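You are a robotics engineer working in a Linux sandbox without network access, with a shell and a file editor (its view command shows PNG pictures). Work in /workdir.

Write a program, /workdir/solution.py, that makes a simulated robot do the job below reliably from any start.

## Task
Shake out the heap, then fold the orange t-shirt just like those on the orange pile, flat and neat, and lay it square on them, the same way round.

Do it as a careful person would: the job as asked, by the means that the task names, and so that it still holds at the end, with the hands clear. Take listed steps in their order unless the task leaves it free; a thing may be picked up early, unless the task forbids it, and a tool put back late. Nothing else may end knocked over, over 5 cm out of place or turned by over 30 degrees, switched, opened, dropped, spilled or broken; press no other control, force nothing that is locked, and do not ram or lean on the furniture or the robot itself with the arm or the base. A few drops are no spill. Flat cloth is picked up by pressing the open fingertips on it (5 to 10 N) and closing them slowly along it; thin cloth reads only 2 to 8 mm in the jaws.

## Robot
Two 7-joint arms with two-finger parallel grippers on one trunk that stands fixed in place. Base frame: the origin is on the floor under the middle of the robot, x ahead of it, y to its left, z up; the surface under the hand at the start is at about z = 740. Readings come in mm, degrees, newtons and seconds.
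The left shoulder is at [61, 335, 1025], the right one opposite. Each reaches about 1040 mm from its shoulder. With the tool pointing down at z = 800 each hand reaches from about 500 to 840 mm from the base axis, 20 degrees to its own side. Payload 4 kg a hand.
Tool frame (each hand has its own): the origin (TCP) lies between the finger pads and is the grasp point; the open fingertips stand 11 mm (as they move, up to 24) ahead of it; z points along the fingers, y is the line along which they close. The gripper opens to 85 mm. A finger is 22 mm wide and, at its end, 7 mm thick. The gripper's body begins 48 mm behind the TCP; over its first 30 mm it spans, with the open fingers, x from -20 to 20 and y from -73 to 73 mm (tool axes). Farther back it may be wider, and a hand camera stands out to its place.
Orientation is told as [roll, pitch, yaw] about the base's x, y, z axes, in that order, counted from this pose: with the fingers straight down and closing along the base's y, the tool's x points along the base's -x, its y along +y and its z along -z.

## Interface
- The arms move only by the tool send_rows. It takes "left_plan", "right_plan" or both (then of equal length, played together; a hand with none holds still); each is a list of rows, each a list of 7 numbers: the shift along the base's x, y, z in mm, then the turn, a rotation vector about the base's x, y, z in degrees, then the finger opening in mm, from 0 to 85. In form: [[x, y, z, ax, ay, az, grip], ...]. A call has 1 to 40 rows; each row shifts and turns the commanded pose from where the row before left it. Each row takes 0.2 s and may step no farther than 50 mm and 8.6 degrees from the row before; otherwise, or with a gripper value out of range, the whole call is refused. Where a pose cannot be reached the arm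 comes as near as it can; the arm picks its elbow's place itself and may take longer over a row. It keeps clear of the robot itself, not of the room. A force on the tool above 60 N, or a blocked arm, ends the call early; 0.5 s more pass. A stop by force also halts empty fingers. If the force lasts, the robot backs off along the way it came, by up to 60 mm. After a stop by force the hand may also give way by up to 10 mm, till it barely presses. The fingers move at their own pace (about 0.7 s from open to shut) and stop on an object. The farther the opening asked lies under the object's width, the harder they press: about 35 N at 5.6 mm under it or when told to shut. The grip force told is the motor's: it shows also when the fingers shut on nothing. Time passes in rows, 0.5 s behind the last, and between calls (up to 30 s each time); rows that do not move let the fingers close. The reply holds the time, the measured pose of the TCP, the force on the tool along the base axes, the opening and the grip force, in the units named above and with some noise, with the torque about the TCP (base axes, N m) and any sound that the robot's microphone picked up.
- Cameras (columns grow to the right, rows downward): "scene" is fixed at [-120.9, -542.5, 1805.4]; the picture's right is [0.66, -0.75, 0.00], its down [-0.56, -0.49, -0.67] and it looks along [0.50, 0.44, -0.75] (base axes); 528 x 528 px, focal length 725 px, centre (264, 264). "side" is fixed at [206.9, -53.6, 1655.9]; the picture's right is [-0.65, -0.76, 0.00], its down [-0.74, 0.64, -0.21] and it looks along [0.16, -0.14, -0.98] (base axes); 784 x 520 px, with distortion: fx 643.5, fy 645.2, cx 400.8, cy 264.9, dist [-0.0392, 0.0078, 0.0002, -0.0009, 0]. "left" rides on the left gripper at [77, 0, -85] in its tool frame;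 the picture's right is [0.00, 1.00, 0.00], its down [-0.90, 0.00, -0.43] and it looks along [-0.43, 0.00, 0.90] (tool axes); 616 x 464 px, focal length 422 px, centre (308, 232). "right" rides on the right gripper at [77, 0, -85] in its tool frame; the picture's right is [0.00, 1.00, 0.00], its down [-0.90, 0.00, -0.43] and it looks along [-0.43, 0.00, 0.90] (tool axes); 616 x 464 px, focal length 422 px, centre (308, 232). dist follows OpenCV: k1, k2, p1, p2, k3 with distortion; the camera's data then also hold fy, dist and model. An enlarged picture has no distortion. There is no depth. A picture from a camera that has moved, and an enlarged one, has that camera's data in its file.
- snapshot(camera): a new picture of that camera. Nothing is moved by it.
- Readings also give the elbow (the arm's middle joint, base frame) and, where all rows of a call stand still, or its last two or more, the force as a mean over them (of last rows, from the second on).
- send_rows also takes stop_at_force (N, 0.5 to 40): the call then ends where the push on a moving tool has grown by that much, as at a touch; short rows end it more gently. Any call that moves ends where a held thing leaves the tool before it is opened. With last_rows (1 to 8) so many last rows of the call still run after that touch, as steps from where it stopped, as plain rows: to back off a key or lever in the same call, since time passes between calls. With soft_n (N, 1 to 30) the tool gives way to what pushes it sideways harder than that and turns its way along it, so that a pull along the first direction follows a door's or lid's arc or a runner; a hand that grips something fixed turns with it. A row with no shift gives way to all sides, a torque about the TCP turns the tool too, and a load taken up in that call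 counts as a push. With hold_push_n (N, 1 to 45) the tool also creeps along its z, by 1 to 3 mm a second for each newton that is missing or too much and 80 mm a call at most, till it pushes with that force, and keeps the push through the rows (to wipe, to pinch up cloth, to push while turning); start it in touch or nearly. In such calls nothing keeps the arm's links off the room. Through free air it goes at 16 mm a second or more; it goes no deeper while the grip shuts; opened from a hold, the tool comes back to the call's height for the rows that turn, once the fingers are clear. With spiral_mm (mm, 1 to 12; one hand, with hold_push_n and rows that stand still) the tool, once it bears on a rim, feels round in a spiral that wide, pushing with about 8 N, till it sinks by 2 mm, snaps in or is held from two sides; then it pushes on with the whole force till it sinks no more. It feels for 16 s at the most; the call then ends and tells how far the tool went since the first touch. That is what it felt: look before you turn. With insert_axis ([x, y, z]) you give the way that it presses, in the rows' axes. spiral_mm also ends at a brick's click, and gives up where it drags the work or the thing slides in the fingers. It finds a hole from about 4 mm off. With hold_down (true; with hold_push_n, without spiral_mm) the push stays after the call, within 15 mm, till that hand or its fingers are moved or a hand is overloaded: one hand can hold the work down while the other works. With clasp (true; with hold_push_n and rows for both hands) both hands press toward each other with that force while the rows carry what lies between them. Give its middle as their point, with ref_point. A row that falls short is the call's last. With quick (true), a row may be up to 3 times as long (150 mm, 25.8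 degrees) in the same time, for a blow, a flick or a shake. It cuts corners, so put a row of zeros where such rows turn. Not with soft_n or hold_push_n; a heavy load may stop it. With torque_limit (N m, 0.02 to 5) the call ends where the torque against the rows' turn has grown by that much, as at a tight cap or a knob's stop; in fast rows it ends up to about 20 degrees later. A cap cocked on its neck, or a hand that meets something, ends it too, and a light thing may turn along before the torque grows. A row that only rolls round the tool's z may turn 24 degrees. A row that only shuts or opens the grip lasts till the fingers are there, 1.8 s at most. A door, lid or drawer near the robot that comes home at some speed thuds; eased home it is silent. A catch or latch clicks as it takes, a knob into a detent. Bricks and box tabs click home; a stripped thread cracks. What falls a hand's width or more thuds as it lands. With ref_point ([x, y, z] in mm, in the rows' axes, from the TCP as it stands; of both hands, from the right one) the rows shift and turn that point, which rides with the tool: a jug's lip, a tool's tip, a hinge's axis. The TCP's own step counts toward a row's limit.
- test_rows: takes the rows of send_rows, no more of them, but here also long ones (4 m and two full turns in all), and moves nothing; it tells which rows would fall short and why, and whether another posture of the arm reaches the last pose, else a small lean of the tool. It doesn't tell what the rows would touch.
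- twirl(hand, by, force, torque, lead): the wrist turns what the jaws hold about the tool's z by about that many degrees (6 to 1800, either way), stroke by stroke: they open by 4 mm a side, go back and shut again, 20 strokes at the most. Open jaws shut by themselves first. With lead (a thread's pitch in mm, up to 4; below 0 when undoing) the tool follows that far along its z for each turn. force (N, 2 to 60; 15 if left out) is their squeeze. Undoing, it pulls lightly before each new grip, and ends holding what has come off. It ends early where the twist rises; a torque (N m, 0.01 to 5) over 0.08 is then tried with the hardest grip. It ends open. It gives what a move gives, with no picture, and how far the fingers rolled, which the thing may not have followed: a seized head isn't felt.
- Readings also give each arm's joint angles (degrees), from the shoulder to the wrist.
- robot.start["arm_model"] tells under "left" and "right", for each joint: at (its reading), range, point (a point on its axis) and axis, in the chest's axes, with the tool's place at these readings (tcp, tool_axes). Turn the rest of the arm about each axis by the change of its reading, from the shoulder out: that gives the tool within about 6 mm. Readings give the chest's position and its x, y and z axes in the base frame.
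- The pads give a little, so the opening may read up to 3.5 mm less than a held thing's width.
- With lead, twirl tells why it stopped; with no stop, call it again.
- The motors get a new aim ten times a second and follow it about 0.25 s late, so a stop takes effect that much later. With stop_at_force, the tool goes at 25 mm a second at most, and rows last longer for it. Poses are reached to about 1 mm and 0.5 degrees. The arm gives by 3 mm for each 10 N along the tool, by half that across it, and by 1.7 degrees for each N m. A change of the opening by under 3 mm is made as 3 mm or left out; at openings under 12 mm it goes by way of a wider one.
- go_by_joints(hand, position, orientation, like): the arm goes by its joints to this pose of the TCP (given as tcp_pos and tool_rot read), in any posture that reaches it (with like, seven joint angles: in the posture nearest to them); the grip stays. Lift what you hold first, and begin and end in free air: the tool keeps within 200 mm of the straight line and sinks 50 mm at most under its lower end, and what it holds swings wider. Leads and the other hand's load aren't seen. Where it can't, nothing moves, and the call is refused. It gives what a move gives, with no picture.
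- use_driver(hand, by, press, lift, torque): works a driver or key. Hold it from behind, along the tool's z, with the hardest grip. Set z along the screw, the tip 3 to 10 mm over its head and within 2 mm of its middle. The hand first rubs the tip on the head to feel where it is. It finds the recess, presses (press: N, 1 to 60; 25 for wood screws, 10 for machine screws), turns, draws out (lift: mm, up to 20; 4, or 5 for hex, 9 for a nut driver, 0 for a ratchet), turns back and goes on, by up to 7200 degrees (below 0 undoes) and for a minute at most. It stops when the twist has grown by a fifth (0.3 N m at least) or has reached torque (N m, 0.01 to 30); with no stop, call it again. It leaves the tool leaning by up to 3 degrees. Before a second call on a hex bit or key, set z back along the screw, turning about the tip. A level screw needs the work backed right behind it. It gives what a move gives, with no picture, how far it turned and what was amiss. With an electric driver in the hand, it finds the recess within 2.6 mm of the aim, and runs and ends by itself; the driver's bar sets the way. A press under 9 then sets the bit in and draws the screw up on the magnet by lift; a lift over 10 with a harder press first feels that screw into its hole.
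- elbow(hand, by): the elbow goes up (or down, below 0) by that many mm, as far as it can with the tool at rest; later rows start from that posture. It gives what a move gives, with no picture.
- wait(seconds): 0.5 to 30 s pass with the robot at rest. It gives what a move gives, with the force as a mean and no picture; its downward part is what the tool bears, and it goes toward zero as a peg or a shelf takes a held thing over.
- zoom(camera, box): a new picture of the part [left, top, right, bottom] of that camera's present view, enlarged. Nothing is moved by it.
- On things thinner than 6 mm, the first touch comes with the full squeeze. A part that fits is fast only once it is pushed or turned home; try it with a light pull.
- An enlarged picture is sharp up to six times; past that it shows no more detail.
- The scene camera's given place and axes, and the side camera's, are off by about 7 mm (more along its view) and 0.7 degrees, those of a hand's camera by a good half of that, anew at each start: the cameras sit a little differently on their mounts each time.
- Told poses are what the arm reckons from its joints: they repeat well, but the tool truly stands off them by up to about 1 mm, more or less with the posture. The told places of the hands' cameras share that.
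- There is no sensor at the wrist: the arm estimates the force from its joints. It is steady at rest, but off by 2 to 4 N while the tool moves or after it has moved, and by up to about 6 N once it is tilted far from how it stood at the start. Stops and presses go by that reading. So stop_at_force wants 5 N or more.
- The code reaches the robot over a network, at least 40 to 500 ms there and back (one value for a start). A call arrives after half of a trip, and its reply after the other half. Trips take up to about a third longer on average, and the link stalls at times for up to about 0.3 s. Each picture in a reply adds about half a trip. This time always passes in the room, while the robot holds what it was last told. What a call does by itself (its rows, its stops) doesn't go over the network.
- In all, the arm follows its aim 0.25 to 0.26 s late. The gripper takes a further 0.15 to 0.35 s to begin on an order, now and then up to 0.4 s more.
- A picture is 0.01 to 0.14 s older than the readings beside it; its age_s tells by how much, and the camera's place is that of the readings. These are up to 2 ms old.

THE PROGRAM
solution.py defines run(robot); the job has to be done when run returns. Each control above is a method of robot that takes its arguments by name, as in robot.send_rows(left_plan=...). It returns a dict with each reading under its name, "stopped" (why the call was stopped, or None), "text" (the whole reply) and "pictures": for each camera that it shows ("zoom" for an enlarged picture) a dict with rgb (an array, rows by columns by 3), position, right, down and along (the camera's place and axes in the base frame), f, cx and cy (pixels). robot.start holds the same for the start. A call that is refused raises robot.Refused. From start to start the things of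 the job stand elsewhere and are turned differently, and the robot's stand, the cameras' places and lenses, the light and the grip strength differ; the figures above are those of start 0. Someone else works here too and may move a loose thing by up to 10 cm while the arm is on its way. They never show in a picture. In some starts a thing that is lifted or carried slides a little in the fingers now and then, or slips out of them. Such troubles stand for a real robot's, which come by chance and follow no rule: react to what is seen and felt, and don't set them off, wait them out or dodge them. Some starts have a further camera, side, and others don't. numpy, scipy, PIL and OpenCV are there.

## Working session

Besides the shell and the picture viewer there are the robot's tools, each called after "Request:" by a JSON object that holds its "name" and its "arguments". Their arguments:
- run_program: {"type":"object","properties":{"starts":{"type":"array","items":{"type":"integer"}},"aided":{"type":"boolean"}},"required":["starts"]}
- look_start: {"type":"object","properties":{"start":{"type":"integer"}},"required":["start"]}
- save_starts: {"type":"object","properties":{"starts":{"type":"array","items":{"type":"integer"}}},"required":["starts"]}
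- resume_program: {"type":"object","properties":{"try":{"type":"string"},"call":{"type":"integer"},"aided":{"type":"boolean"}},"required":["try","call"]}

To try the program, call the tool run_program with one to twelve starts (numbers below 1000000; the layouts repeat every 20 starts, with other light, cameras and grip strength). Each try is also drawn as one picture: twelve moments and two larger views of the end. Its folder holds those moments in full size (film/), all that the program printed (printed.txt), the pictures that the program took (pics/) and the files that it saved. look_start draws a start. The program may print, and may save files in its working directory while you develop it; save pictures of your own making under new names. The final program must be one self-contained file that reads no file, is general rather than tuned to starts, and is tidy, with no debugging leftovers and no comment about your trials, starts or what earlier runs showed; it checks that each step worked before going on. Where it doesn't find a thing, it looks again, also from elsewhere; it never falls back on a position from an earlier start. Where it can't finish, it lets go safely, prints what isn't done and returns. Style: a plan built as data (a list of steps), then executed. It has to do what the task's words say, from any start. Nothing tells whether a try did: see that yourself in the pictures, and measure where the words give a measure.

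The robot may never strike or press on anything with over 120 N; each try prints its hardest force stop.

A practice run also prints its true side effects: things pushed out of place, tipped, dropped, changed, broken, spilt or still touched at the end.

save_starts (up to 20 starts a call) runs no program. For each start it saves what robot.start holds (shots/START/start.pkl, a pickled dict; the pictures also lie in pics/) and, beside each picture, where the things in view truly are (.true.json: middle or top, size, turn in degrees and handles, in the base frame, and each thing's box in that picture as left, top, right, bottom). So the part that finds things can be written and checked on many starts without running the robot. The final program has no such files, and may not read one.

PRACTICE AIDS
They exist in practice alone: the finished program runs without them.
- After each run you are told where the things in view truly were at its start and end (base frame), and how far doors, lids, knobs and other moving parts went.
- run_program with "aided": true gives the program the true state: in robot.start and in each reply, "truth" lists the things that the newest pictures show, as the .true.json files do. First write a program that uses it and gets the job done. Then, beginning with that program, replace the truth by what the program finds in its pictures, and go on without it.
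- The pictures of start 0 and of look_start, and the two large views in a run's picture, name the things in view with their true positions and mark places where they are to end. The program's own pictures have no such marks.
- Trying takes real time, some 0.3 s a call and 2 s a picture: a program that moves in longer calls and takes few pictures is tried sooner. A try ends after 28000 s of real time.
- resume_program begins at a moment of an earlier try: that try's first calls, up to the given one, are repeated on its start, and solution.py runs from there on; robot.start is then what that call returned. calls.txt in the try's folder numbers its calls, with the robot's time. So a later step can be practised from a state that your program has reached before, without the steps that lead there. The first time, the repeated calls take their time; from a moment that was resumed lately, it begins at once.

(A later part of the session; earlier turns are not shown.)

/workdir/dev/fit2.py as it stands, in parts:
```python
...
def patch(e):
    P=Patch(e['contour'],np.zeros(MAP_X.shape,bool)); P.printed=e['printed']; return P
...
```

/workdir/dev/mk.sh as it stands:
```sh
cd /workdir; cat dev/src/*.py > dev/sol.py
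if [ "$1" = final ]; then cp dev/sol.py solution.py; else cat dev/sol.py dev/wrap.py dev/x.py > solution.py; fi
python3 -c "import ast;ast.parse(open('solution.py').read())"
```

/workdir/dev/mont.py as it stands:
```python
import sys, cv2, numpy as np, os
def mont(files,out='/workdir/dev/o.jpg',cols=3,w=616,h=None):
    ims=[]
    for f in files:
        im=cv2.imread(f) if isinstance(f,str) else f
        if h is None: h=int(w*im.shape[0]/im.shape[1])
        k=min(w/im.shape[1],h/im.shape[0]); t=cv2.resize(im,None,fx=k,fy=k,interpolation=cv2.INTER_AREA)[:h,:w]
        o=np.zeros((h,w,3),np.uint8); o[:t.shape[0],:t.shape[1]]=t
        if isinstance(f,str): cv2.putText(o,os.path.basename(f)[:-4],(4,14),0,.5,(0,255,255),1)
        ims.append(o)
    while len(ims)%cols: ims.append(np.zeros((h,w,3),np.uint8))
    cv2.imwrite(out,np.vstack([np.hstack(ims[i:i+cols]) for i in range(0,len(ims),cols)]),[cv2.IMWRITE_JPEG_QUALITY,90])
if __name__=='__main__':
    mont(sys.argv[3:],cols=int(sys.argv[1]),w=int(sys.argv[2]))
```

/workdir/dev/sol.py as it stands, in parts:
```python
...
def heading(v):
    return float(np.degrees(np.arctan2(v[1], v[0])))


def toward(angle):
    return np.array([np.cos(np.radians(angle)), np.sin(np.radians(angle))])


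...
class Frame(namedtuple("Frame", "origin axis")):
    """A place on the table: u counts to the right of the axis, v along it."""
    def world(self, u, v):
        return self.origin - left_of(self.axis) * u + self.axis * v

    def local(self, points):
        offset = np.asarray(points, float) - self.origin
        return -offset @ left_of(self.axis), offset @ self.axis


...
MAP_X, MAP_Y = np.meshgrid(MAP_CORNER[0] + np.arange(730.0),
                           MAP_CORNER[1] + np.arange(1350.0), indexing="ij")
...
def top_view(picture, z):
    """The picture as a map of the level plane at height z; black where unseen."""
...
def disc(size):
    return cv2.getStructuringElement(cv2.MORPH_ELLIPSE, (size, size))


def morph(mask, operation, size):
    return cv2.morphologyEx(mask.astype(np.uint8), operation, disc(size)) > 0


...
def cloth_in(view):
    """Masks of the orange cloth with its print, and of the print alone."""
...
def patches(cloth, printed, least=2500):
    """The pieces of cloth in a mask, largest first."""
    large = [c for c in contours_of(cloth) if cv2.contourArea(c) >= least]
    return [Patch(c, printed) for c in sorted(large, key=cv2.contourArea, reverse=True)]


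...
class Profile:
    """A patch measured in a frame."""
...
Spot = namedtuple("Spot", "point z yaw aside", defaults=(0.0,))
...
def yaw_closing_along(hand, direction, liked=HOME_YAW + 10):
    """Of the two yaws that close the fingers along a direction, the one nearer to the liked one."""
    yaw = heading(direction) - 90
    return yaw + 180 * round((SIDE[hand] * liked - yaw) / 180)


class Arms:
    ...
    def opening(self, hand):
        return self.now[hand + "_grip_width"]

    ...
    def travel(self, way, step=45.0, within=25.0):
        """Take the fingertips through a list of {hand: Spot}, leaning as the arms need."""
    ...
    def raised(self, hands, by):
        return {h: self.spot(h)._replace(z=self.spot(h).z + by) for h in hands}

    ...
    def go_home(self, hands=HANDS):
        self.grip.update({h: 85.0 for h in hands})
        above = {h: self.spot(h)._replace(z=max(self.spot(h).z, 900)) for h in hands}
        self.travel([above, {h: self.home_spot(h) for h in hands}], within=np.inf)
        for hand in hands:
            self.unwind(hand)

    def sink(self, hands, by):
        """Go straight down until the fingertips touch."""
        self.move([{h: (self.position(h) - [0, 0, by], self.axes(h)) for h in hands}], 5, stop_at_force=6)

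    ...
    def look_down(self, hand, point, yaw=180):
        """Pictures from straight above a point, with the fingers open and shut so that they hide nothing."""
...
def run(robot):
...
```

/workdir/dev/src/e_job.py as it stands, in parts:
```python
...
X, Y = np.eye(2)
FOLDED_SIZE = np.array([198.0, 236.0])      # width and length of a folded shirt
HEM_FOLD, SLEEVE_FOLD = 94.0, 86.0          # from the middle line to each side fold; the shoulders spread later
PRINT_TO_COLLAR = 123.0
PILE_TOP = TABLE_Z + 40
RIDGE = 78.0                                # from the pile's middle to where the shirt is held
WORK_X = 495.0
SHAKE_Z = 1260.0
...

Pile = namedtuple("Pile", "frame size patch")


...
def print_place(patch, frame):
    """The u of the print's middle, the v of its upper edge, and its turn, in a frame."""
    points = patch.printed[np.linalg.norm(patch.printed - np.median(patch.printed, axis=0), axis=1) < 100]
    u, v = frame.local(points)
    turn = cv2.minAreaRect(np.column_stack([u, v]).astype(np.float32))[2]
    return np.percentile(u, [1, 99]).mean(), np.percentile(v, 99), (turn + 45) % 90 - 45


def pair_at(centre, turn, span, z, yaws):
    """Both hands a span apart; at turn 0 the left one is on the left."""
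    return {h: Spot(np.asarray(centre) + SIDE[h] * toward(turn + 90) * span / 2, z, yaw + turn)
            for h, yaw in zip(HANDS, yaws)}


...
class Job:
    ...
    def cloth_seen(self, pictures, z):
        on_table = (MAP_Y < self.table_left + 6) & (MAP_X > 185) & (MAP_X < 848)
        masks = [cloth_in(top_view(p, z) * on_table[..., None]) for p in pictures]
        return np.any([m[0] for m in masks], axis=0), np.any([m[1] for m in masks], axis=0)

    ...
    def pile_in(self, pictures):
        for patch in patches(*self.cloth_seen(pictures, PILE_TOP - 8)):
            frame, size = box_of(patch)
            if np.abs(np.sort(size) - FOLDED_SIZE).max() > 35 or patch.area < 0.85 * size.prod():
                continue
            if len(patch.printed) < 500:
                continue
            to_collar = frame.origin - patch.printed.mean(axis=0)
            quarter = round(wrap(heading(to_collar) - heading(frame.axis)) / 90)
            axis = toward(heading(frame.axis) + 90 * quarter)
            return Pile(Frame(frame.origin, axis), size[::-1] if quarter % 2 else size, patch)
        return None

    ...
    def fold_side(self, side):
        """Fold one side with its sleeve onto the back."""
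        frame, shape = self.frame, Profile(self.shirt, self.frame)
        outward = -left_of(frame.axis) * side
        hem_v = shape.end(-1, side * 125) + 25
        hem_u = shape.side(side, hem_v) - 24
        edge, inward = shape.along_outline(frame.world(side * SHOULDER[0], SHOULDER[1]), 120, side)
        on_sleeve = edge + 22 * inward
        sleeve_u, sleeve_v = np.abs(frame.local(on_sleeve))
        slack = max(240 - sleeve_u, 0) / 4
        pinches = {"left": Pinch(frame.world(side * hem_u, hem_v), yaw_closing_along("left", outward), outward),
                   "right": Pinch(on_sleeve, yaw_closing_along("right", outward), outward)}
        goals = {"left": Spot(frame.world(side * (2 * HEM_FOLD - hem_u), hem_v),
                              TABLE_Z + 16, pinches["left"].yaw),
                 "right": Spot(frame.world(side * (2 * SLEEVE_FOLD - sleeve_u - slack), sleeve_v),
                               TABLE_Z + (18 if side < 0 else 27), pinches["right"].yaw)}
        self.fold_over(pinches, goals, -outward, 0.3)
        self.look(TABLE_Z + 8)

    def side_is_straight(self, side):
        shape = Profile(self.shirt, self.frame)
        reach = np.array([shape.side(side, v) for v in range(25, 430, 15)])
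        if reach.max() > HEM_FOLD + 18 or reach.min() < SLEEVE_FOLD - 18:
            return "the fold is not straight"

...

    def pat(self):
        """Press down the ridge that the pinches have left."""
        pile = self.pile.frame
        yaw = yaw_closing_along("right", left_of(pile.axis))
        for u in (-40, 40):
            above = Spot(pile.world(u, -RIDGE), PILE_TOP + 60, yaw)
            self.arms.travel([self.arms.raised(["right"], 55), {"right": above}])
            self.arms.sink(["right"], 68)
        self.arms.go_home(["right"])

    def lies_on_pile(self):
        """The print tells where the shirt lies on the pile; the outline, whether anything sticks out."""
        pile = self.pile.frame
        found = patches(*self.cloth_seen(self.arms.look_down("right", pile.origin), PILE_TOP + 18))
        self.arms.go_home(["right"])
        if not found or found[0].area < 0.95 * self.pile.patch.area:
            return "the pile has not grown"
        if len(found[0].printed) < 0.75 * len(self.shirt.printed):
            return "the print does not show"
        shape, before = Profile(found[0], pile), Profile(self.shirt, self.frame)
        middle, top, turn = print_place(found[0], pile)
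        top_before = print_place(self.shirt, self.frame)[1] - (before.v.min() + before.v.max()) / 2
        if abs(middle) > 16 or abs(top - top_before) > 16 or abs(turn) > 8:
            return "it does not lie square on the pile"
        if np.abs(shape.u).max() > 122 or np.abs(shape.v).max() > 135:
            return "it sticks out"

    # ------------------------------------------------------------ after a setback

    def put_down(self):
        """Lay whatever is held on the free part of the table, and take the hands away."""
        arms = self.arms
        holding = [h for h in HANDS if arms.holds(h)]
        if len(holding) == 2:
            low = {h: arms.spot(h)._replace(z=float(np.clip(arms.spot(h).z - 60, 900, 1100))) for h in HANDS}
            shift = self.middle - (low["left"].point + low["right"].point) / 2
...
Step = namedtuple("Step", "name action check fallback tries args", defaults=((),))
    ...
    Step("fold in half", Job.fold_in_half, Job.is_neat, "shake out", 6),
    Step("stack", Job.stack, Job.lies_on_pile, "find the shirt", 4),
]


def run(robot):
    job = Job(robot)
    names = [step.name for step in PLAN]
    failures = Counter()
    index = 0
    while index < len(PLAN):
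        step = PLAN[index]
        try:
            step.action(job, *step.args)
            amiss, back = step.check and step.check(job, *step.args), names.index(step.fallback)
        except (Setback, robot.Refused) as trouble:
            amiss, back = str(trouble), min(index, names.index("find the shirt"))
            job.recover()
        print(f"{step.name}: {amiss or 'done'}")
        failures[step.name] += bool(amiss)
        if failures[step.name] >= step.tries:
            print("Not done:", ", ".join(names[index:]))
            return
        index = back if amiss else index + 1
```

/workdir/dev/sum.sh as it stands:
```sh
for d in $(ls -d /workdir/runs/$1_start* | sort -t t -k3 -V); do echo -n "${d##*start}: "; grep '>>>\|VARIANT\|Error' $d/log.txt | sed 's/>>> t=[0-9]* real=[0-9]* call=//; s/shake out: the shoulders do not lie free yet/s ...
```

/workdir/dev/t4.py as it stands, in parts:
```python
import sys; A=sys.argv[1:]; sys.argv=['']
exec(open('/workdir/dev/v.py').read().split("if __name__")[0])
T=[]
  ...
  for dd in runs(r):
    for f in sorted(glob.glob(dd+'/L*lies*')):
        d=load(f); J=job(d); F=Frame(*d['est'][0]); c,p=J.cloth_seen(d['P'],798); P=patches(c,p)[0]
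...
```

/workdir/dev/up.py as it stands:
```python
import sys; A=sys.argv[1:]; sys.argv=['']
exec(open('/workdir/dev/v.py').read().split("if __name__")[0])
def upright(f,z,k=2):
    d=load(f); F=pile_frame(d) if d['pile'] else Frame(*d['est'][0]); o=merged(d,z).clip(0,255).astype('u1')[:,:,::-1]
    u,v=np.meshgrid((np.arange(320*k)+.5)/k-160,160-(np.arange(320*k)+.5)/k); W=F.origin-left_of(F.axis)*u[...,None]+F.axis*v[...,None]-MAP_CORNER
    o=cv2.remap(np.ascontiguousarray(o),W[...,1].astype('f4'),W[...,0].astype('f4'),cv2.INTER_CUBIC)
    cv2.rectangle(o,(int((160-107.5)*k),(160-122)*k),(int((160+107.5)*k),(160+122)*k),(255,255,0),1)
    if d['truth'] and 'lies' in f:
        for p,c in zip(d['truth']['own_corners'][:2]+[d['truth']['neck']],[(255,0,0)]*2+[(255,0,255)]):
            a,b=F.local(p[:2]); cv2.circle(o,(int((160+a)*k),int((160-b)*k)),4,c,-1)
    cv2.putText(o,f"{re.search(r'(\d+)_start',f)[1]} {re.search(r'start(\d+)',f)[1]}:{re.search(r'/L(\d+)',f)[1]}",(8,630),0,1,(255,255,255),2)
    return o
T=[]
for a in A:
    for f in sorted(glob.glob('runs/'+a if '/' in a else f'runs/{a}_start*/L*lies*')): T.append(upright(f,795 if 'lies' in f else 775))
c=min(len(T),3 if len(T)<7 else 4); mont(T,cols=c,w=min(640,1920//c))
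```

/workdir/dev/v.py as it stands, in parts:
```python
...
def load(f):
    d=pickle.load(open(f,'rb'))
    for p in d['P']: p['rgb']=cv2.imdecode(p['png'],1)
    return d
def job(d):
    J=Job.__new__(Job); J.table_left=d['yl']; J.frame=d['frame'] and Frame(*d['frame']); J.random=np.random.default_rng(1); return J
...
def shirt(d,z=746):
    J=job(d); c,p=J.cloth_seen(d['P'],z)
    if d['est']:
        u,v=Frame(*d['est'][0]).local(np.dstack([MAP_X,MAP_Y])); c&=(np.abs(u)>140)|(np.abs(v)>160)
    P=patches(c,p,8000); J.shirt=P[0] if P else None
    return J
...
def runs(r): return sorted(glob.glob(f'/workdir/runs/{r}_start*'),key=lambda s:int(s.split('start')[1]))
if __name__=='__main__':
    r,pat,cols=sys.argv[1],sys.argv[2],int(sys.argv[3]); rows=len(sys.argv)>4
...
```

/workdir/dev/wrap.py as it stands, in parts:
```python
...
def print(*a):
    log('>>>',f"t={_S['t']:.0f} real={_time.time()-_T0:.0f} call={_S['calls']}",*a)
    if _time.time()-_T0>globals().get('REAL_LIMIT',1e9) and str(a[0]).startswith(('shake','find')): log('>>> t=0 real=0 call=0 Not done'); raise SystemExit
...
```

View /workdir/dev/o.jpg

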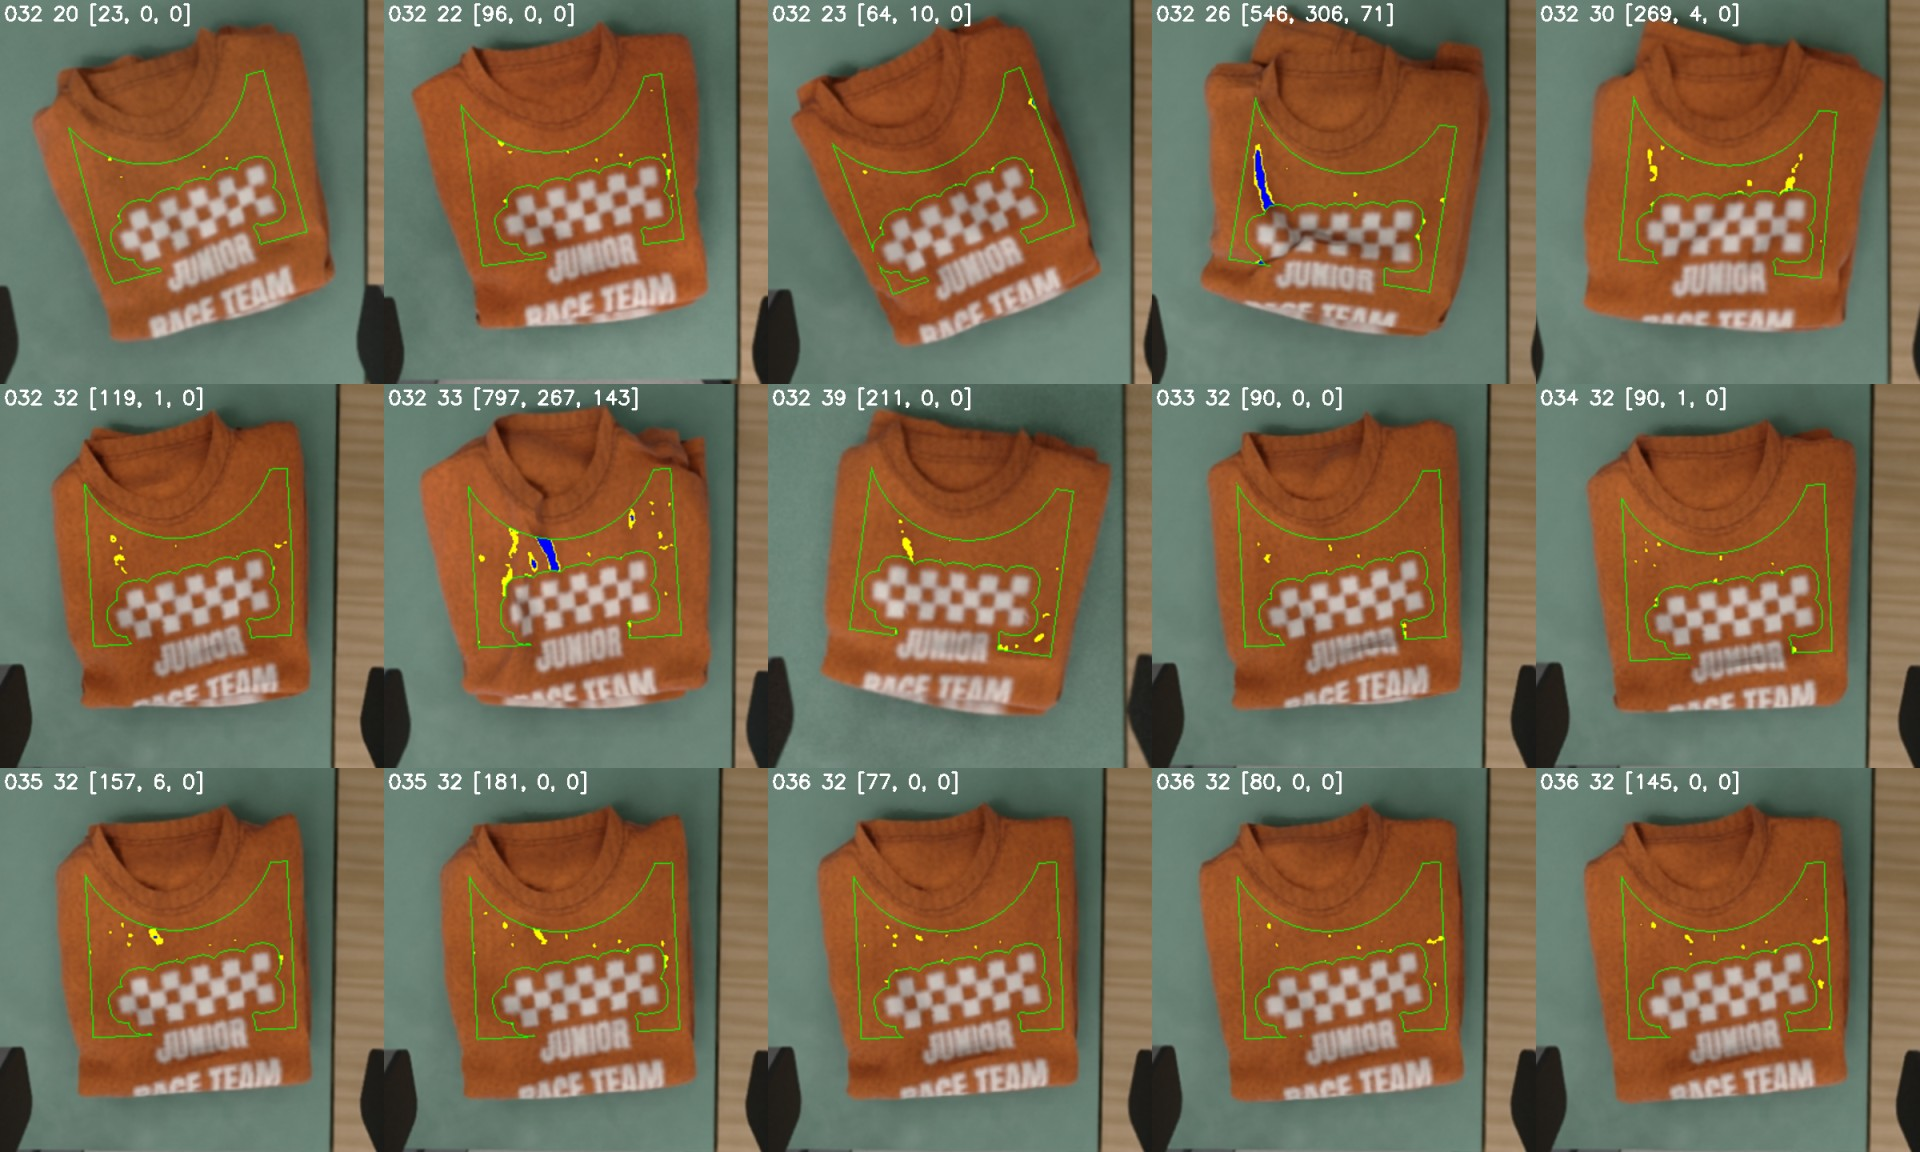

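```bash
cd /workdir; python3 - <<'E'
p='dev/src/e_job.py'; s=open(p).read()
s=s.replace('''HEM_FOLD, SLEEVE_FOLD = 94.0, 86.0          # from the middle line to each side fold; the shoulders spread later
''','''HEM_FOLD = 94.0                             # from the middle line to each side fold, at the hem
SLEEVE_FOLD = {-1: 81.0, 1: 91.0}           # and at the far and the near sleeve; these spread when it is carried
''')
s=s.replace("(2 * SLEEVE_FOLD - sleeve_u","(2 * SLEEVE_FOLD[side] - sleeve_u").replace("reach.min() < SLEEVE_FOLD - 18","reach.min() < SLEEVE_FOLD[side] - 20")
s=s.replace("RIDGE = 78.0                                # from the pile's middle to where the shirt is held\n","")
s=s.replace('''
Pile = namedtuple(''','''# Where the stacked shirt is patted: u, v, the turn of the finger pair from the pile's axis, and its opening.
PATS = [(-82, 55, 0, 60), (82, 55, 0, 60), (82, -55, 0, 60), (-82, -55, 0, 60), (0, 88, 90, 85), (0, -80, 90, 85)]

Pile = namedtuple(''')
a=s.index("    def pat(self):"); b=s.index("    # ------------------------------------------------------------ after a setback")
s=s[:a]+'''    def pat(self):
        """Press down the folds that have sprung up while the shirt hung."""
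        pile = self.pile.frame
        for u, v, turn, width in PATS:
            yaw = yaw_closing_along("right", toward(heading(pile.axis) + turn), 135)
            self.arms.grip["right"] = float(width)
            self.arms.travel([self.arms.raised(["right"], 60), {"right": Spot(pile.world(u, v), PILE_TOP + 60, yaw)}])
            self.arms.sink(["right"], 68)
        self.arms.go_home(["right"])

    def lies_on_pile(self, slack=8):
        """The print tells where the shirt lies on the pile; the outline, whether anything sticks out."""
        pile = self.pile.frame
        pictures = self.arms.look_down("right", pile.origin)
        self.arms.go_home(["right"])
        found = patches(*self.cloth_seen(pictures, PILE_TOP + 18))
        if not found or found[0].area < 0.94 * self.pile.patch.area:
            return "the pile has not grown"
        if len(found[0].printed) < 0.7 * len(self.shirt.printed):
            return "the print does not show"
        shape, before = Profile(found[0], pile), Profile(self.shirt, self.frame)
        middle, top, turn = print_place(found[0], pile)
        top_before = print_place(self.shirt, self.frame)[1] - (before.v.min() + before.v.max()) / 2
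        if abs(middle) > 15 + slack or abs(top - top_before) > 15 + slack or abs(turn) > 8 + slack / 2:
            return "it does not lie square on the pile"
        if np.abs(shape.u).max() > 122 + slack or np.abs(shape.v).max() > 135 + slack:
            return "it sticks out"
        chest = Frame(pile.world(0, top), pile.axis)
        if not slack and creased_area(top_view(pictures[0], PILE_TOP + 18), found[0], chest) > 130:
            return "it is creased"

    def is_finished(self):
        return self.lies_on_pile(slack=0)

'''+s[b:]
s=s.replace('''def pair_at(''','''def creased_area(view, patch, chest):
    """How much of the plain cloth round the print lies in narrow shadows; the frame starts at the print's top."""
    red = cv2.GaussianBlur(view[..., 0], (0, 0), 1.2)
    shadow = red < 0.9 * cv2.morphologyEx(red, cv2.MORPH_CLOSE, disc(15))
    plain = (patch.distance < -12) & ~morph(morph(cloth_in(view)[1], cv2.MORPH_CLOSE, 25), cv2.MORPH_DILATE, 15)
    u, v = chest.local(np.dstack([MAP_X, MAP_Y]))
    below_collar = np.hypot(u, v - PRINT_TO_COLLAR) > 96
    return (shadow & plain & below_collar & (np.abs(u) < 80) & (v > -60) & (v < 80)).sum()


def pair_at(''')
s=s.replace('''    Step("stack", Job.stack, Job.lies_on_pile, "find the shirt", 4),
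''','''    Step("stack", Job.stack, Job.lies_on_pile, "find the shirt", 4),
    Step("pat flat", Job.pat, Job.is_finished, "find the shirt", 4),
''')
s=s.replace("except (Setback, robot.Refused) as trouble:\n            amiss, back","except (Setback, robot.Refused, ValueError, IndexError) as trouble:\n            amiss, back")
s=s.replace("np.abs(np.sort(size) - FOLDED_SIZE).max() > 35","np.abs(np.sort(size) - PILE_SIZE).max() > 30")
s=s.replace("FOLDED_SIZE = np.array([198.0, 236.0])      # width and length of a folded shirt\n","PILE_SIZE = np.array([208.0, 232.0])        # width and length of the folded shirts\nFOLDED_SIZE = np.array([196.0, 236.0])      # and of this one before it is carried\n")
open(p,'w').write(s)
E
echo "REAL_LIMIT=3600" > dev/x.py; bash dev/mk.sh; python3 - <<'E'
import sys; sys.argv=['']
exec(open('/workdir/dev/v.py').read().split("if __name__")[0])
for r in ('032','034','036'):
  for dd in runs(r):
    for f in sorted(glob.glob(dd+'/L*lies*')):
        d=load(f); J=job(d); F=Frame(*d['est'][0]); P=patches(*J.cloth_seen(d['P'],798))[0]; top=print_place(P,F)[1]
        print(f[-34:],creased_area(top_view(d['P'][0],798),P,Frame(F.world(0,top),F.axis)),P.area)
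E
```

```text
s/032_start20/L25_lies_on_pile.pkl 0 47404
s/032_start22/L18_lies_on_pile.pkl 0 48823
s/032_start23/L20_lies_on_pile.pkl 0 45548
s/032_start26/L21_lies_on_pile.pkl 306 50943
s/032_start30/L23_lies_on_pile.pkl 4 52335
s/032_start32/L18_lies_on_pile.pkl 1 45710
s/032_start33/L24_lies_on_pile.pkl 277 50618
s/032_start39/L22_lies_on_pile.pkl 0 47742
s/034_start32/L03_lies_on_pile.pkl 1 46783
s/036_start32/L03_lies_on_pile.pkl 0 46063
s/036_start32/L04_lies_on_pile.pkl 0 46195
s/036_start32/L05_lies_on_pile.pkl 0 46524
```

Request:
{"name": "run_program", "arguments": {"starts": [100,101,102,103,104,105,106,107,108,109,110,111], "aided": true}}

```text
start 100: the program ran to its end; ended at 832 s after 330 calls; force stops 0; side effects: none; picture: runs/037_start100/film.png
truly, at the start (base frame, mm): orange t-shirt middle [418.0, -88.0, 775.0], its own corners (two of the hem, then the upper outer ends) [[499.0, -92.0, 742.0], [423.0, -111.0, 741.0], [401.0, 10.0, 741.0], [479.0, -161.0, 743.0]], the middle of its top edge [327.0, -35.0, 741.0], 17% lying open; folded orange t-shirt middle [473.0, -492.0, 771.0], turned -75.0 degrees; folded orange t-shirt middle [483.0, -479.0, 750.0], turned -77.0 degrees
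truly, at the end (base frame, mm): orange t-shirt middle [467.0, -485.0, 793.0], its own corners (two of the hem, then the upper outer ends) [[566.0, -423.0, 787.0], [579.0, -499.0, 789.0], [493.0, -416.0, 800.0], [493.0, -520.0, 790.0]], the middle of its top edge [577.0, -438.0, 785.0], 27% lying open; folded orange t-shirt middle [473.0, -492.0, 771.0], turned -75.0 degrees; folded orange t-shirt middle [483.0, -479.0, 750.0], turned -77.0 degrees
truly, parts that move: door lever turns from 0 (shut) to 40 (open) degrees: -0 at the start, -0 to -0 on the way, -0 at the end
t 832.0

start 101: the program ran to its end; ended at 654 s after 238 calls; force stops 0; side effects: none; picture: runs/037_start101/film.png
truly, at the start (base frame, mm): orange t-shirt middle [417.0, -16.0, 777.0], its own corners (two of the hem, then the upper outer ends) [[405.0, 52.0, 742.0], [435.0, 8.0, 742.0], [427.0, -127.0, 741.0], [354.0, -2.0, 745.0]], the middle of its top edge [410.0, -50.0, 797.0], 16% lying open; folded orange t-shirt middle [404.0, -440.0, 771.0], turned -77.0 degrees; folded orange t-shirt middle [415.0, -427.0, 750.0], turned -80.0 degrees
truly, at the end (base frame, mm): orange t-shirt middle [404.0, -442.0, 792.0], its own corners (two of the hem, then the upper outer ends) [[521.0, -409.0, 794.0], [526.0, -476.0, 788.0], [450.0, -421.0, 799.0], [463.0, -466.0, 786.0]], the middle of its top edge [508.0, -398.0, 801.0], 28% lying open; folded orange t-shirt middle [404.0, -440.0, 771.0], turned -77.0 degrees; folded orange t-shirt middle [415.0, -427.0, 750.0], turned -80.0 degrees; yellow plug middle [439.0, -849.0, 745.0], turned -90.0 degrees
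t 653.5

start 102: the program ran to its end; ended at 551 s after 228 calls; force stops 0; side effects: none; picture: runs/037_start102/film.png
truly, at the start (base frame, mm): orange t-shirt middle [436.0, -118.0, 775.0], its own corners (two of the hem, then the upper outer ends) [[355.0, -113.0, 742.0], [431.0, -95.0, 741.0], [453.0, -216.0, 741.0], [375.0, -45.0, 743.0]], the middle of its top edge [527.0, -171.0, 741.0], 17% lying open; folded orange t-shirt middle [376.0, -552.0, 771.0], turned -82.0 degrees; folded orange t-shirt middle [388.0, -542.0, 750.0], turned -85.0 degrees
truly, at the end (base frame, mm): orange t-shirt middle [371.0, -550.0, 793.0], its own corners (two of the hem, then the upper outer ends) [[475.0, -535.0, 795.0], [478.0, -582.0, 789.0], [417.0, -490.0, 795.0], [385.0, -581.0, 793.0]], the middle of its top edge [486.0, -513.0, 789.0], 27% lying open; folded orange t-shirt middle [376.0, -553.0, 771.0], turned -82.0 degrees; folded orange t-shirt middle [388.0, -542.0, 750.0], turned -85.0 degrees
t 551.0

start 103: the program ran to its end; ended at 1366 s after 526 calls; force stops 0; side effects: none; picture: runs/037_start103/film.png
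truly, at the start (base frame, mm): orange t-shirt middle [417.0, -116.0, 777.0], its own corners (two of the hem, then the upper outer ends) [[405.0, -48.0, 742.0], [435.0, -92.0, 742.0], [427.0, -227.0, 741.0], [354.0, -102.0, 745.0]], the middle of its top edge [410.0, -150.0, 797.0], 16% lying open; folded orange t-shirt middle [425.0, -543.0, 771.0], turned -69.0 degrees; folded orange t-shirt middle [433.0, -531.0, 750.0], turned -72.0 degrees
truly, at the end (base frame, mm): orange t-shirt middle [573.0, -127.0, 747.0], its own corners (two of the hem, then the upper outer ends) [[699.0, 80.0, 758.0], [500.0, 114.0, 742.0], [325.0, -129.0, 749.0], [703.0, -318.0, 757.0]], the middle of its top edge [513.0, -319.0, 742.0], 77% lying open; folded orange t-shirt middle [425.0, -543.0, 771.0], turned -69.0 degrees; folded orange t-shirt middle [433.0, -531.0, 750.0], turned -72.0 degrees
t 1366.1

start 104: the program ran to its end; ended at 710 s after 281 calls; force stops 0; side effects: none; picture: runs/037_start104/film.png
truly, at the start (base frame, mm): orange t-shirt middle [436.0, -18.0, 775.0], its own corners (two of the hem, then the upper outer ends) [[355.0, -13.0, 742.0], [431.0, 5.0, 741.0], [453.0, -116.0, 741.0], [375.0, 55.0, 743.0]], the middle of its top edge [527.0, -71.0, 741.0], 17% lying open; folded orange t-shirt middle [513.0, -468.0, 771.0], turned -85.0 degrees; folded orange t-shirt middle [525.0, -459.0, 750.0], turned -87.0 degrees
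truly, at the end (base frame, mm): orange t-shirt middle [517.0, -464.0, 794.0], its own corners (two of the hem, then the upper outer ends) [[631.0, -432.0, 784.0], [632.0, -491.0, 788.0], [567.0, -477.0, 790.0], [528.0, -471.0, 786.0]], the middle of its top edge [626.0, -451.0, 792.0], 26% lying open; folded orange t-shirt middle [513.0, -468.0, 771.0], turned -85.0 degrees; folded orange t-shirt middle [525.0, -459.0, 750.0], turned -87.0 degrees; yellow plug middle [439.0, -849.0, 745.0], turned -90.0 degrees
truly, parts that move: door lever turns from 0 (shut) to 40 (open) degrees: -0 at the start, -0 to -0 on the way, -0 at the end
t 709.9

start 105: the program ran to its end; ended at 1329 s after 484 calls; force stops 0; side effects: none; picture: runs/037_start105/film.png
truly, at the start (base frame, mm): orange t-shirt middle [436.0, -18.0, 775.0], its own corners (two of the hem, then the upper outer ends) [[355.0, -13.0, 742.0], [431.0, 5.0, 741.0], [453.0, -116.0, 741.0], [375.0, 55.0, 743.0]], the middle of its top edge [527.0, -71.0, 741.0], 17% lying open; folded orange t-shirt middle [368.0, -464.0, 771.0], turned -80.0 degrees; folded orange t-shirt middle [379.0, -451.0, 750.0], turned -83.0 degrees
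truly, at the end (base frame, mm): orange t-shirt middle [653.0, 21.0, 753.0], its own corners (two of the hem, then the upper outer ends) [[556.0, -117.0, 745.0], [699.0, -267.0, 745.0], [472.0, 16.0, 742.0], [625.0, 122.0, 749.0]], the middle of its top edge [694.0, 193.0, 742.0], 43% lying open; folded orange t-shirt middle [368.0, -464.0, 771.0], turned -80.0 degrees; folded orange t-shirt middle [379.0, -451.0, 750.0], turned -83.0 degrees; yellow plug middle [439.0, -849.0, 745.0], turned -90.0 degrees
t 1328.6

start 106: the program ran to its end; ended at 623 s after 226 calls; force stops 0; side effects: none; picture: runs/037_start106/film.png
truly, at the start (base frame, mm): orange t-shirt middle [436.0, -18.0, 775.0], its own corners (two of the hem, then the upper outer ends) [[355.0, -13.0, 742.0], [431.0, 5.0, 741.0], [453.0, -116.0, 741.0], [375.0, 55.0, 743.0]], the middle of its top edge [527.0, -71.0, 741.0], 17% lying open
truly, at the end (base frame, mm): orange t-shirt middle [445.0, -447.0, 792.0], its own corners (two of the hem, then the upper outer ends) [[577.0, -447.0, 785.0], [540.0, -499.0, 789.0], [496.0, -395.0, 795.0], [467.0, -474.0, 791.0]], the middle of its top edge [557.0, -450.0, 795.0], 27% lying open; folded orange t-shirt middle [442.0, -454.0, 771.0], turned -99.0 degrees; folded orange t-shirt middle [451.0, -458.0, 750.0], turned -102.0 degrees; yellow plug middle [439.0, -849.0, 745.0], turned -90.0 degrees
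truly, parts that move: door lever turns from 0 (shut) to 40 (open) degrees: -0 at the start, -0 to -0 on the way, -0 at the end
t 622.4

start 107: the program ran to its end; ended at 1352 s after 502 calls; force stops 0; side effects: none; picture: runs/037_start107/film.png
truly, at the start (base frame, mm): orange t-shirt middle [437.0, -40.0, 777.0], its own corners (two of the hem, then the upper outer ends) [[449.0, -108.0, 742.0], [419.0, -63.0, 742.0], [427.0, 71.0, 741.0], [500.0, -54.0, 745.0]], the middle of its top edge [444.0, -6.0, 797.0], 17% lying open; folded orange t-shirt middle [518.0, -438.0, 771.0], turned -102.0 degrees
truly, at the end (base frame, mm): orange t-shirt middle [625.0, -69.0, 750.0], its own corners (two of the hem, then the upper outer ends) [[699.0, 198.0, 743.0], [489.0, 109.0, 742.0], [539.0, -221.0, 751.0], [510.0, -136.0, 744.0]], the middle of its top edge [704.0, -260.0, 742.0], 52% lying open; folded orange t-shirt middle [518.0, -438.0, 771.0], turned -102.0 degrees; folded orange t-shirt middle [528.0, -441.0, 750.0], turned -105.0 degrees; yellow plug middle [439.0, -849.0, 745.0], turned -90.0 degrees
t 1351.9

start 108: the program ran to its end; ended at 1312 s after 497 calls; force stops 0; side effects: none; picture: runs/037_start108/film.png
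truly, at the start (base frame, mm): orange t-shirt middle [417.0, -16.0, 777.0], its own corners (two of the hem, then the upper outer ends) [[405.0, 52.0, 742.0], [435.0, 7.0, 742.0], [427.0, -127.0, 741.0], [354.0, -2.0, 745.0]], the middle of its top edge [410.0, -50.0, 797.0], 16% lying open; folded orange t-shirt middle [466.0, -461.0, 771.0], turned -88.0 degrees; folded orange t-shirt middle [475.0, -457.0, 750.0], turned -91.0 degrees
truly, at the end (base frame, mm): orange t-shirt middle [572.0, -11.0, 747.0], its own corners (two of the hem, then the upper outer ends) [[629.0, -138.0, 742.0], [769.0, -181.0, 751.0], [708.0, 188.0, 758.0], [291.0, -20.0, 747.0]], the middle of its top edge [499.0, 177.0, 742.0], 76% lying open; folded orange t-shirt middle [466.0, -461.0, 771.0], turned -88.0 degrees; folded orange t-shirt middle [475.0, -457.0, 750.0], turned -91.0 degrees; yellow plug middle [439.0, -849.0, 745.0], turned -90.0 degrees
t 1312.3

start 109: the program ran to its end; ended at 1282 s after 497 calls; force stops 0; side effects: none; picture: runs/037_start109/film.png
truly, at the start (base frame, mm): orange t-shirt middle [437.0, -140.0, 777.0], its own corners (two of the hem, then the upper outer ends) [[449.0, -208.0, 742.0], [419.0, -163.0, 742.0], [427.0, -29.0, 741.0], [500.0, -154.0, 745.0]], the middle of its top edge [444.0, -106.0, 797.0], 17% lying open; folded orange t-shirt middle [441.0, -547.0, 771.0], turned -96.0 degrees; folded orange t-shirt middle [450.0, -549.0, 750.0], turned -98.0 degrees
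truly, at the end (base frame, mm): orange t-shirt middle [441.0, -547.0, 795.0], its own corners (two of the hem, then the upper outer ends) [[550.0, -530.0, 793.0], [569.0, -609.0, 780.0], [461.0, -553.0, 793.0], [426.0, -509.0, 793.0]], the middle of its top edge [553.0, -558.0, 791.0], 25% lying open; folded orange t-shirt middle [441.0, -547.0, 771.0], turned -96.0 degrees; folded orange t-shirt middle [450.0, -549.0, 750.0], turned -98.0 degrees
truly, parts that move: door lever turns from 0 (shut) to 40 (open) degrees: -0 at the start, -0 to -0 on the way, -0 at the end
t 1281.5

start 110: the program ran to its end; ended at 1447 s after 506 calls; force stops 0; side effects: none; picture: runs/037_start110/film.png
truly, at the start (base frame, mm): orange t-shirt middle [417.0, -16.0, 777.0], its own corners (two of the hem, then the upper outer ends) [[405.0, 52.0, 742.0], [435.0, 8.0, 742.0], [427.0, -127.0, 741.0], [354.0, -2.0, 745.0]], the middle of its top edge [410.0, -50.0, 797.0], 16% lying open; folded orange t-shirt middle [380.0, -457.0, 771.0], turned -95.0 degrees; folded orange t-shirt middle [389.0, -459.0, 750.0], turned -98.0 degrees
truly, at the end (base frame, mm): orange t-shirt middle [379.0, -452.0, 793.0], its own corners (two of the hem, then the upper outer ends) [[495.0, -439.0, 789.0], [496.0, -518.0, 784.0], [416.0, -412.0, 801.0], [363.0, -417.0, 790.0]], the middle of its top edge [496.0, -453.0, 788.0], 26% lying open; folded orange t-shirt middle [380.0, -457.0, 771.0], turned -95.0 degrees; folded orange t-shirt middle [389.0, -459.0, 750.0], turned -98.0 degrees; yellow plug middle [439.0, -849.0, 745.0], turned -90.0 degrees
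t 1447.0

start 111: the program ran to its end; ended at 942 s after 345 calls; force stops 0; side effects: none; picture: runs/037_start111/film.png
truly, at the start (base frame, mm): orange t-shirt middle [418.0, -38.0, 775.0], its own corners (two of the hem, then the upper outer ends) [[499.0, -43.0, 742.0], [423.0, -61.0, 741.0], [401.0, 60.0, 741.0], [479.0, -111.0, 743.0]], the middle of its top edge [327.0, 15.0, 741.0], 17% lying open; folded orange t-shirt middle [498.0, -453.0, 771.0], turned -76.0 degrees; folded orange t-shirt middle [508.0, -440.0, 750.0], turned -78.0 degrees
truly, at the end (base frame, mm): orange t-shirt middle [497.0, -451.0, 793.0], its own corners (two of the hem, then the upper outer ends) [[586.0, -412.0, 790.0], [587.0, -468.0, 791.0], [534.0, -410.0, 798.0], [535.0, -489.0, 790.0]], the middle of its top edge [613.0, -413.0, 782.0], 27% lying open; folded orange t-shirt middle [498.0, -453.0, 771.0], turned -76.0 degrees; folded orange t-shirt middle [508.0, -440.0, 750.0], turned -78.0 degrees; yellow plug middle [439.0, -849.0, 745.0], turned -90.0 degrees
t 941.9
```

```bash
cd /workdir; bash dev/sum.sh 037; python3 dev/m.py 037 | cut -c1-230; python3 - <<'E'
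import sys,subprocess,glob
F=[]
for d in sorted(glob.glob('/workdir/runs/037_start*')):
    L=sorted(glob.glob(d+'/L*lies*')); N=[int(f.split('/L')[1][:2]) for f in L]
    F+=[f.split('runs/')[1] for f,n in zip(L,N) if n+1 not in N]
subprocess.run(['python3','dev/up.py']+F)
E
```

```text
100: 47 survey+;53 find the shirt+;69 s;93 s;120 s;147 shake out+;162 lay flat: it does not lie spread;187 s;210 s;235 shake out+;251 lay flat+;264 fold far side+;278 fold near side+;291 fold in half+;311 stack+;330 pat flat+;
101: 47 survey+;53 find the shirt+;69 s;93 s;118 s;144 shake out+;160 lay flat+;173 fold far side+;186 fold near side+;199 fold in half+;219 stack+;238 pat flat+;
102: 47 survey+;53 find the shirt+;69 s;94 s;133 shake out+;149 lay flat+;162 fold far side+;176 fold near side+;189 fold in half+;209 stack+;228 pat flat+;
103: 47 survey+;53 find the shirt+;69 s;94 s;120 s;145 shake out+;160 lay flat+;174 fold far side+;187 fold near side+;200 fold in half: the upper half lies askew;216 s;231 s;261 s;286 shake out+;301 lay flat: it does not lie spread;326 shake out+;342 lay flat: it does not lie spread;366 s;390 s;415 shake out+;431 lay flat+;444 fold far side+;458 fold near side+;469 fold in half: stopped in row 1 (left hand): the held thing left the tool;475 find the shirt+;499 s;526 s;0 ND;
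104: 47 survey+;53 find the shirt+;69 s;94 s;120 s;144 shake out+;160 lay flat: the hem or the collar is turned under;186 shake out+;202 lay flat+;215 fold far side+;228 fold near side+;241 fold in half+;262 stack+;281 pat flat+;
105: 47 survey+;53 find the shirt+;69 s;89 s;111 shake out+;131 lay flat: it does not lie spread;151 shake out+;167 lay flat: it does not lie spread;188 s;208 s;232 s;255 shake out+;272 lay flat: it does not lie spread;293 shake out+;305 lay flat: stopped in row 7 (right hand): the held thing left the tool;311 find the shirt+;330 s;352 s;375 s;396 s;418 shake out+;432 lay flat: stopped in row 29 (right hand): the held thing left the tool;438 find the shirt+;459 s;484 s;0 ND;
106: 42 survey+;48 find the shirt+;64 s;89 shake out+;105 lay flat: a sleeve is hidden;131 shake out+;147 lay flat+;160 fold far side+;173 fold near side+;186 fold in half+;207 stack+;226 pat flat+;
107: 47 survey+;53 find the shirt+;69 s;93 s;117 shake out+;132 lay flat: it does not lie spread;155 s;176 s;198 s;219 s;244 s;264 shake out+;280 lay flat: it does not lie spread;303 s;326 s;346 shake out+;362 lay flat+;375 fold far side+;388 fold near side+;401 fold in half: the collar does not lie at the end;422 s;444 s;465 s;481 s;502 s;0 ND;
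108: 47 survey+;53 find the shirt+;69 s;93 s;118 s;143 s;168 s;190 shake out+;202 lay flat: stopped in row 5 (left hand): the held thing left the tool;208 find the shirt+;232 s;257 s;282 s;306 shake out+;321 lay flat: it does not lie spread;345 shake out+;361 lay flat+;374 fold far side+;387 fold near side+;404 fold in half: the folded shirt measures 199 by 231;420 s;445 s;474 s;497 s;0 ND;
109: 42 survey+;48 find the shirt+;64 s;90 s;115 shake out+;130 lay flat: the hem or the collar is turned under;152 s;176 s;201 shake out+;216 lay flat+;230 fold far side+;243 fold near side+;256 fold in half: the collar does not lie at the end;272 s;301 s;326 s;346 s;373 s;402 shake out+;418 lay flat+;431 fold far side+;445 fold near side+;458 fold in half+;478 stack+;497 pat flat+;
110: 47 survey+;53 find the shirt+;68 s;92 s;115 s;140 s;163 s;190 shake out+;205 lay flat: it does not lie spread;233 shake out+;250 lay flat: the hem or the collar is turned under;276 shake out+;293 lay flat: a sleeve is hidden;321 shake out+;336 lay flat: it does not lie spread;362 s;385 s;411 shake out+;427 lay flat+;440 fold far side+;453 fold near side+;466 fold in half+;487 stack+;506 pat flat+;
111: 47 survey+;53 find the shirt+;68 s;92 s;119 shake out+;135 lay flat: it does not lie spread;160 shake out+;176 lay flat: a sleeve is hidden;200 s;224 s;250 shake out+;266 lay flat+;279 fold far side+;293 fold near side+;306 fold in half+;326 stack+;345 pat flat+;
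100:21 PACK 185x239 fill 0.91 v[-112,126] print [5. 8. 3.] w [178, 182, 183] | hem v[102. 100.] neck [ -9. 108.] c[-5. -6.] top 786.0
100:23 PILE seen u[-112,100] v[-120,130] print [ 3. -1.  6.] | est-true [-1.  2.] -0.0 | corners u[ -94.   84.  104. -109.] v[-116. -111.  107.   92.] c[-7. -4.] hem u,v[-41.  35. 106. 100.] neck [-24. 114.] top 820.0
100:24 PILE seen u[-114,101] v[-121,130] print [ 2. -1.  5.] | est-true [-1.  2.] -0.0 | corners u[-94.  85. 104. -99.] v[-119. -114.  107.  111.] c[-8. -4.] hem u,v[-43.  34. 108. 101.] neck [-25. 114.] top 811.0
101:17 PACK 196x241 fill 0.91 v[-114,127] print [-7.  7. -1.] w [195, 188, 189] | hem v[113.  92.] neck [ -3. 101.] c[ 1. -5.] top 789.0
101:19 PILE seen u[-116,113] v[-117,124] print [-6. -7.  1.] | est-true [1. 1.] -0.3 | corners u[ -97.   83.  103. -116.] v[-108. -117.  112.   92.] c[ 2. -0.] hem u,v[ -3.  63. 120. 111.] neck [-17. 111.] top 817.0
101:20 PILE seen u[-117,113] v[-118,124] print [-7. -6.  3.] | est-true [1. 1.] -0.3 | corners u[ -97.   84.  103. -116.] v[-111. -118.  112.   92.] c[ 2. -0.] hem u,v[ -4.  63. 121. 111.] neck [-18. 111.] top 813.0
102:16 PACK 197x242 fill 0.91 v[-114,128] print [12.  3.  4.] w [194, 195, 189] | hem v[102.  97.] neck [ -8. 110.] c[-5. -6.] top 781.0
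102:18 PILE seen u[-113,108] v[-117,124] print [ 7. -5.  4.] | est-true [0. 2.] -0.4 | corners u[ -97.   93.  111. -110.] v[-101. -107.  110.   81.] c[-2. -5.] hem u,v[-2. 45. 95. 99.] neck [-24. 111.] top 824.0
102:19 PILE seen u[-116,108] v[-121,124] print [ 4. -5.  5.] | est-true [-1.  2.] -0.4 | corners u[-100.   95.  111. -117.] v[-106. -109.  111.   82.] c[-4. -5.] hem u,v[ -4.  43. 101.  97.] neck [-24. 114.] top 815.0
103:17 PACK 181x232 fill 0.94 v[-114,117] print [17. -1.  0.] w [170, 179, 178] | hem v[ 98. 113.] neck [ 25. 102.] c[ 1. -6.] top 785.0
104:19 PACK 183x233 fill 0.93 v[-118,115] print [ 13. -10.  -3.] w [170, 178, 182] | hem v[111. 111.] neck [ 12. 102.] c[-5. -6.] top 794.0
104:21 PILE seen u[-120,103] v[-114,135] print [  8. -12.  -1.] | est-true [0. 0.] -0.1 | corners u[-93.  74.  86. -82.] v[ -98. -110.  124.  135.] c[-4.  4.] hem u,v[-29.  31. 116. 116.] neck [ -6. 113.] top 819.0
104:22 PILE seen u[-118,105] v[-116,134] print [  5. -11.   1.] | est-true [0. 0.] -0.1 | corners u[-94.  74.  88. -86.] v[-102. -114.  124.  132.] c[-4.  4.] hem u,v[-26.  33. 121. 117.] neck [ -7. 114.] top 816.0
106:16 PACK 199x227 fill 0.96 v[-112,115] print [ 4. -7.  3.] w [192, 198, 192] | hem v[109. 101.] neck [-7. 97.] c[-6. -6.] top 782.0
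106:18 PILE seen u[-121,97] v[-108,130] print [ 2. -9.  8.] | est-true [-1.  1.] -1.0 | corners u[ 90.  88. -82. -97.] v[-99. 125. 137. -95.] c[-7.  1.] hem u,v[-26.  29. 128. 100.] neck [-19. 111.] top 822.0
106:19 PILE seen u[-122,97] v[-110,130] print [ 0. -8.  6.] | est-true [-1.  1.] -1.0 | corners u[ 90.  93. -84. -95.] v[ -99.  125.  138. -103.] c[-7.  2.] hem u,v[-28.  29. 132. 104.] neck [-22. 113.] top 813.0
107:27 PACK 192x236 fill 0.94 v[-119,117] print [  5. -20.   3.] w [177, 184, 192] | hem v[115. 109.] neck [-15.  87.] c[ -9. -15.] top 781.0
108:26 PACK 199x231 fill 0.85 v[-115,116] print [ 9. 14. -9.] w [190, 183, 180] | hem v[105.  98.] neck [25. 64.] c[ 0. -5.] top 796.0
109:19 PACK 197x226 fill 0.95 v[-110,116] print [6. 8. 3.] w [196, 194, 193] | hem v[102.  94.] neck [ 3. 82.] c[-1. -3.] top 788.0
109:29 PACK 186x231 fill 0.93 v[-116,115] print [ 6. -5. -1.] w [167, 179, 182] | hem v[106. 114.] neck [ 14. 103.] c[  1. -10.] top 789.0
109:31 PILE seen u[-104,110] v[-117,128] print [ 3. -9.  3.] | est-true [2. 0.] 0.6 | corners u[  79.   82. -100.  -85.] v[-105.  128.  107. -101.] c[0. 0.] hem u,v[-25.  44. 103. 132.] neck [  0. 111.] top 825.0
109:32 PILE seen u[-105,109] v[-120,128] print [ 3. -8.  3.] | est-true [2. 0.] 0.6 | corners u[ -83.   81.   84. -105.] v[-112. -105.  127.  109.] c[0. 0.] hem u,v[-28.  48. 107. 134.] neck [ -1. 113.] top 820.0
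110:29 PACK 188x240 fill 0.92 v[-114,126] print [-12.   5.   1.] w [185, 185, 187] | hem v[106. 104.] neck [-13. 112.] c[-6. -6.] top 779.0
110:31 PILE seen u[-102,97] v[-117,127] print [-10.  -3.   2.] | est-true [ 1. -1.] -0.1 | corners u[  90.   91. -103.  -90.] v[-108.  119.  113. -112.] c[-4. -1.] hem u,v[-26.  56. 110. 117.] neck [-12. 113.] top 818.0
110:32 PILE seen u[-105,98] v[-116,122] print [-10.  -2.   2.] | est-true [ 1. -1.] -0.1 | corners u[  91.   92. -105.  -90.] v[-108.  119.  112. -114.] c[-5. -1.] hem u,v[-28.  51. 113. 121.] neck [-14. 115.] top 816.0
111:22 PACK 194x230 fill 0.94 v[-111,120] print [5. 5. 4.] w [189, 193, 192] | hem v[ 98. 101.] neck [ -1. 109.] c[-3. -5.] top 787.0
111:24 PILE seen u[-106,104] v[-113,128] print [ 3. -1.  5.] | est-true [0. 0.] -0.2 | corners u[ -90.   90.  103. -105.] v[-105. -108.  111.  101.] c[-2. -0.] hem u,v[-20.  36.  90.  88.] neck [-10. 118.] top 821.0
111:25 PILE seen u[-107,104] v[-116,127] print [ 1. -0.  4.] | est-true [0. 0.] -0.2 | corners u[ -90.   92.  105. -106.] v[-113. -107.  112.  103.] c[-2. -0.] hem u,v[-18.  36.  95.  83.] neck [-11. 121.] top 815.0
```

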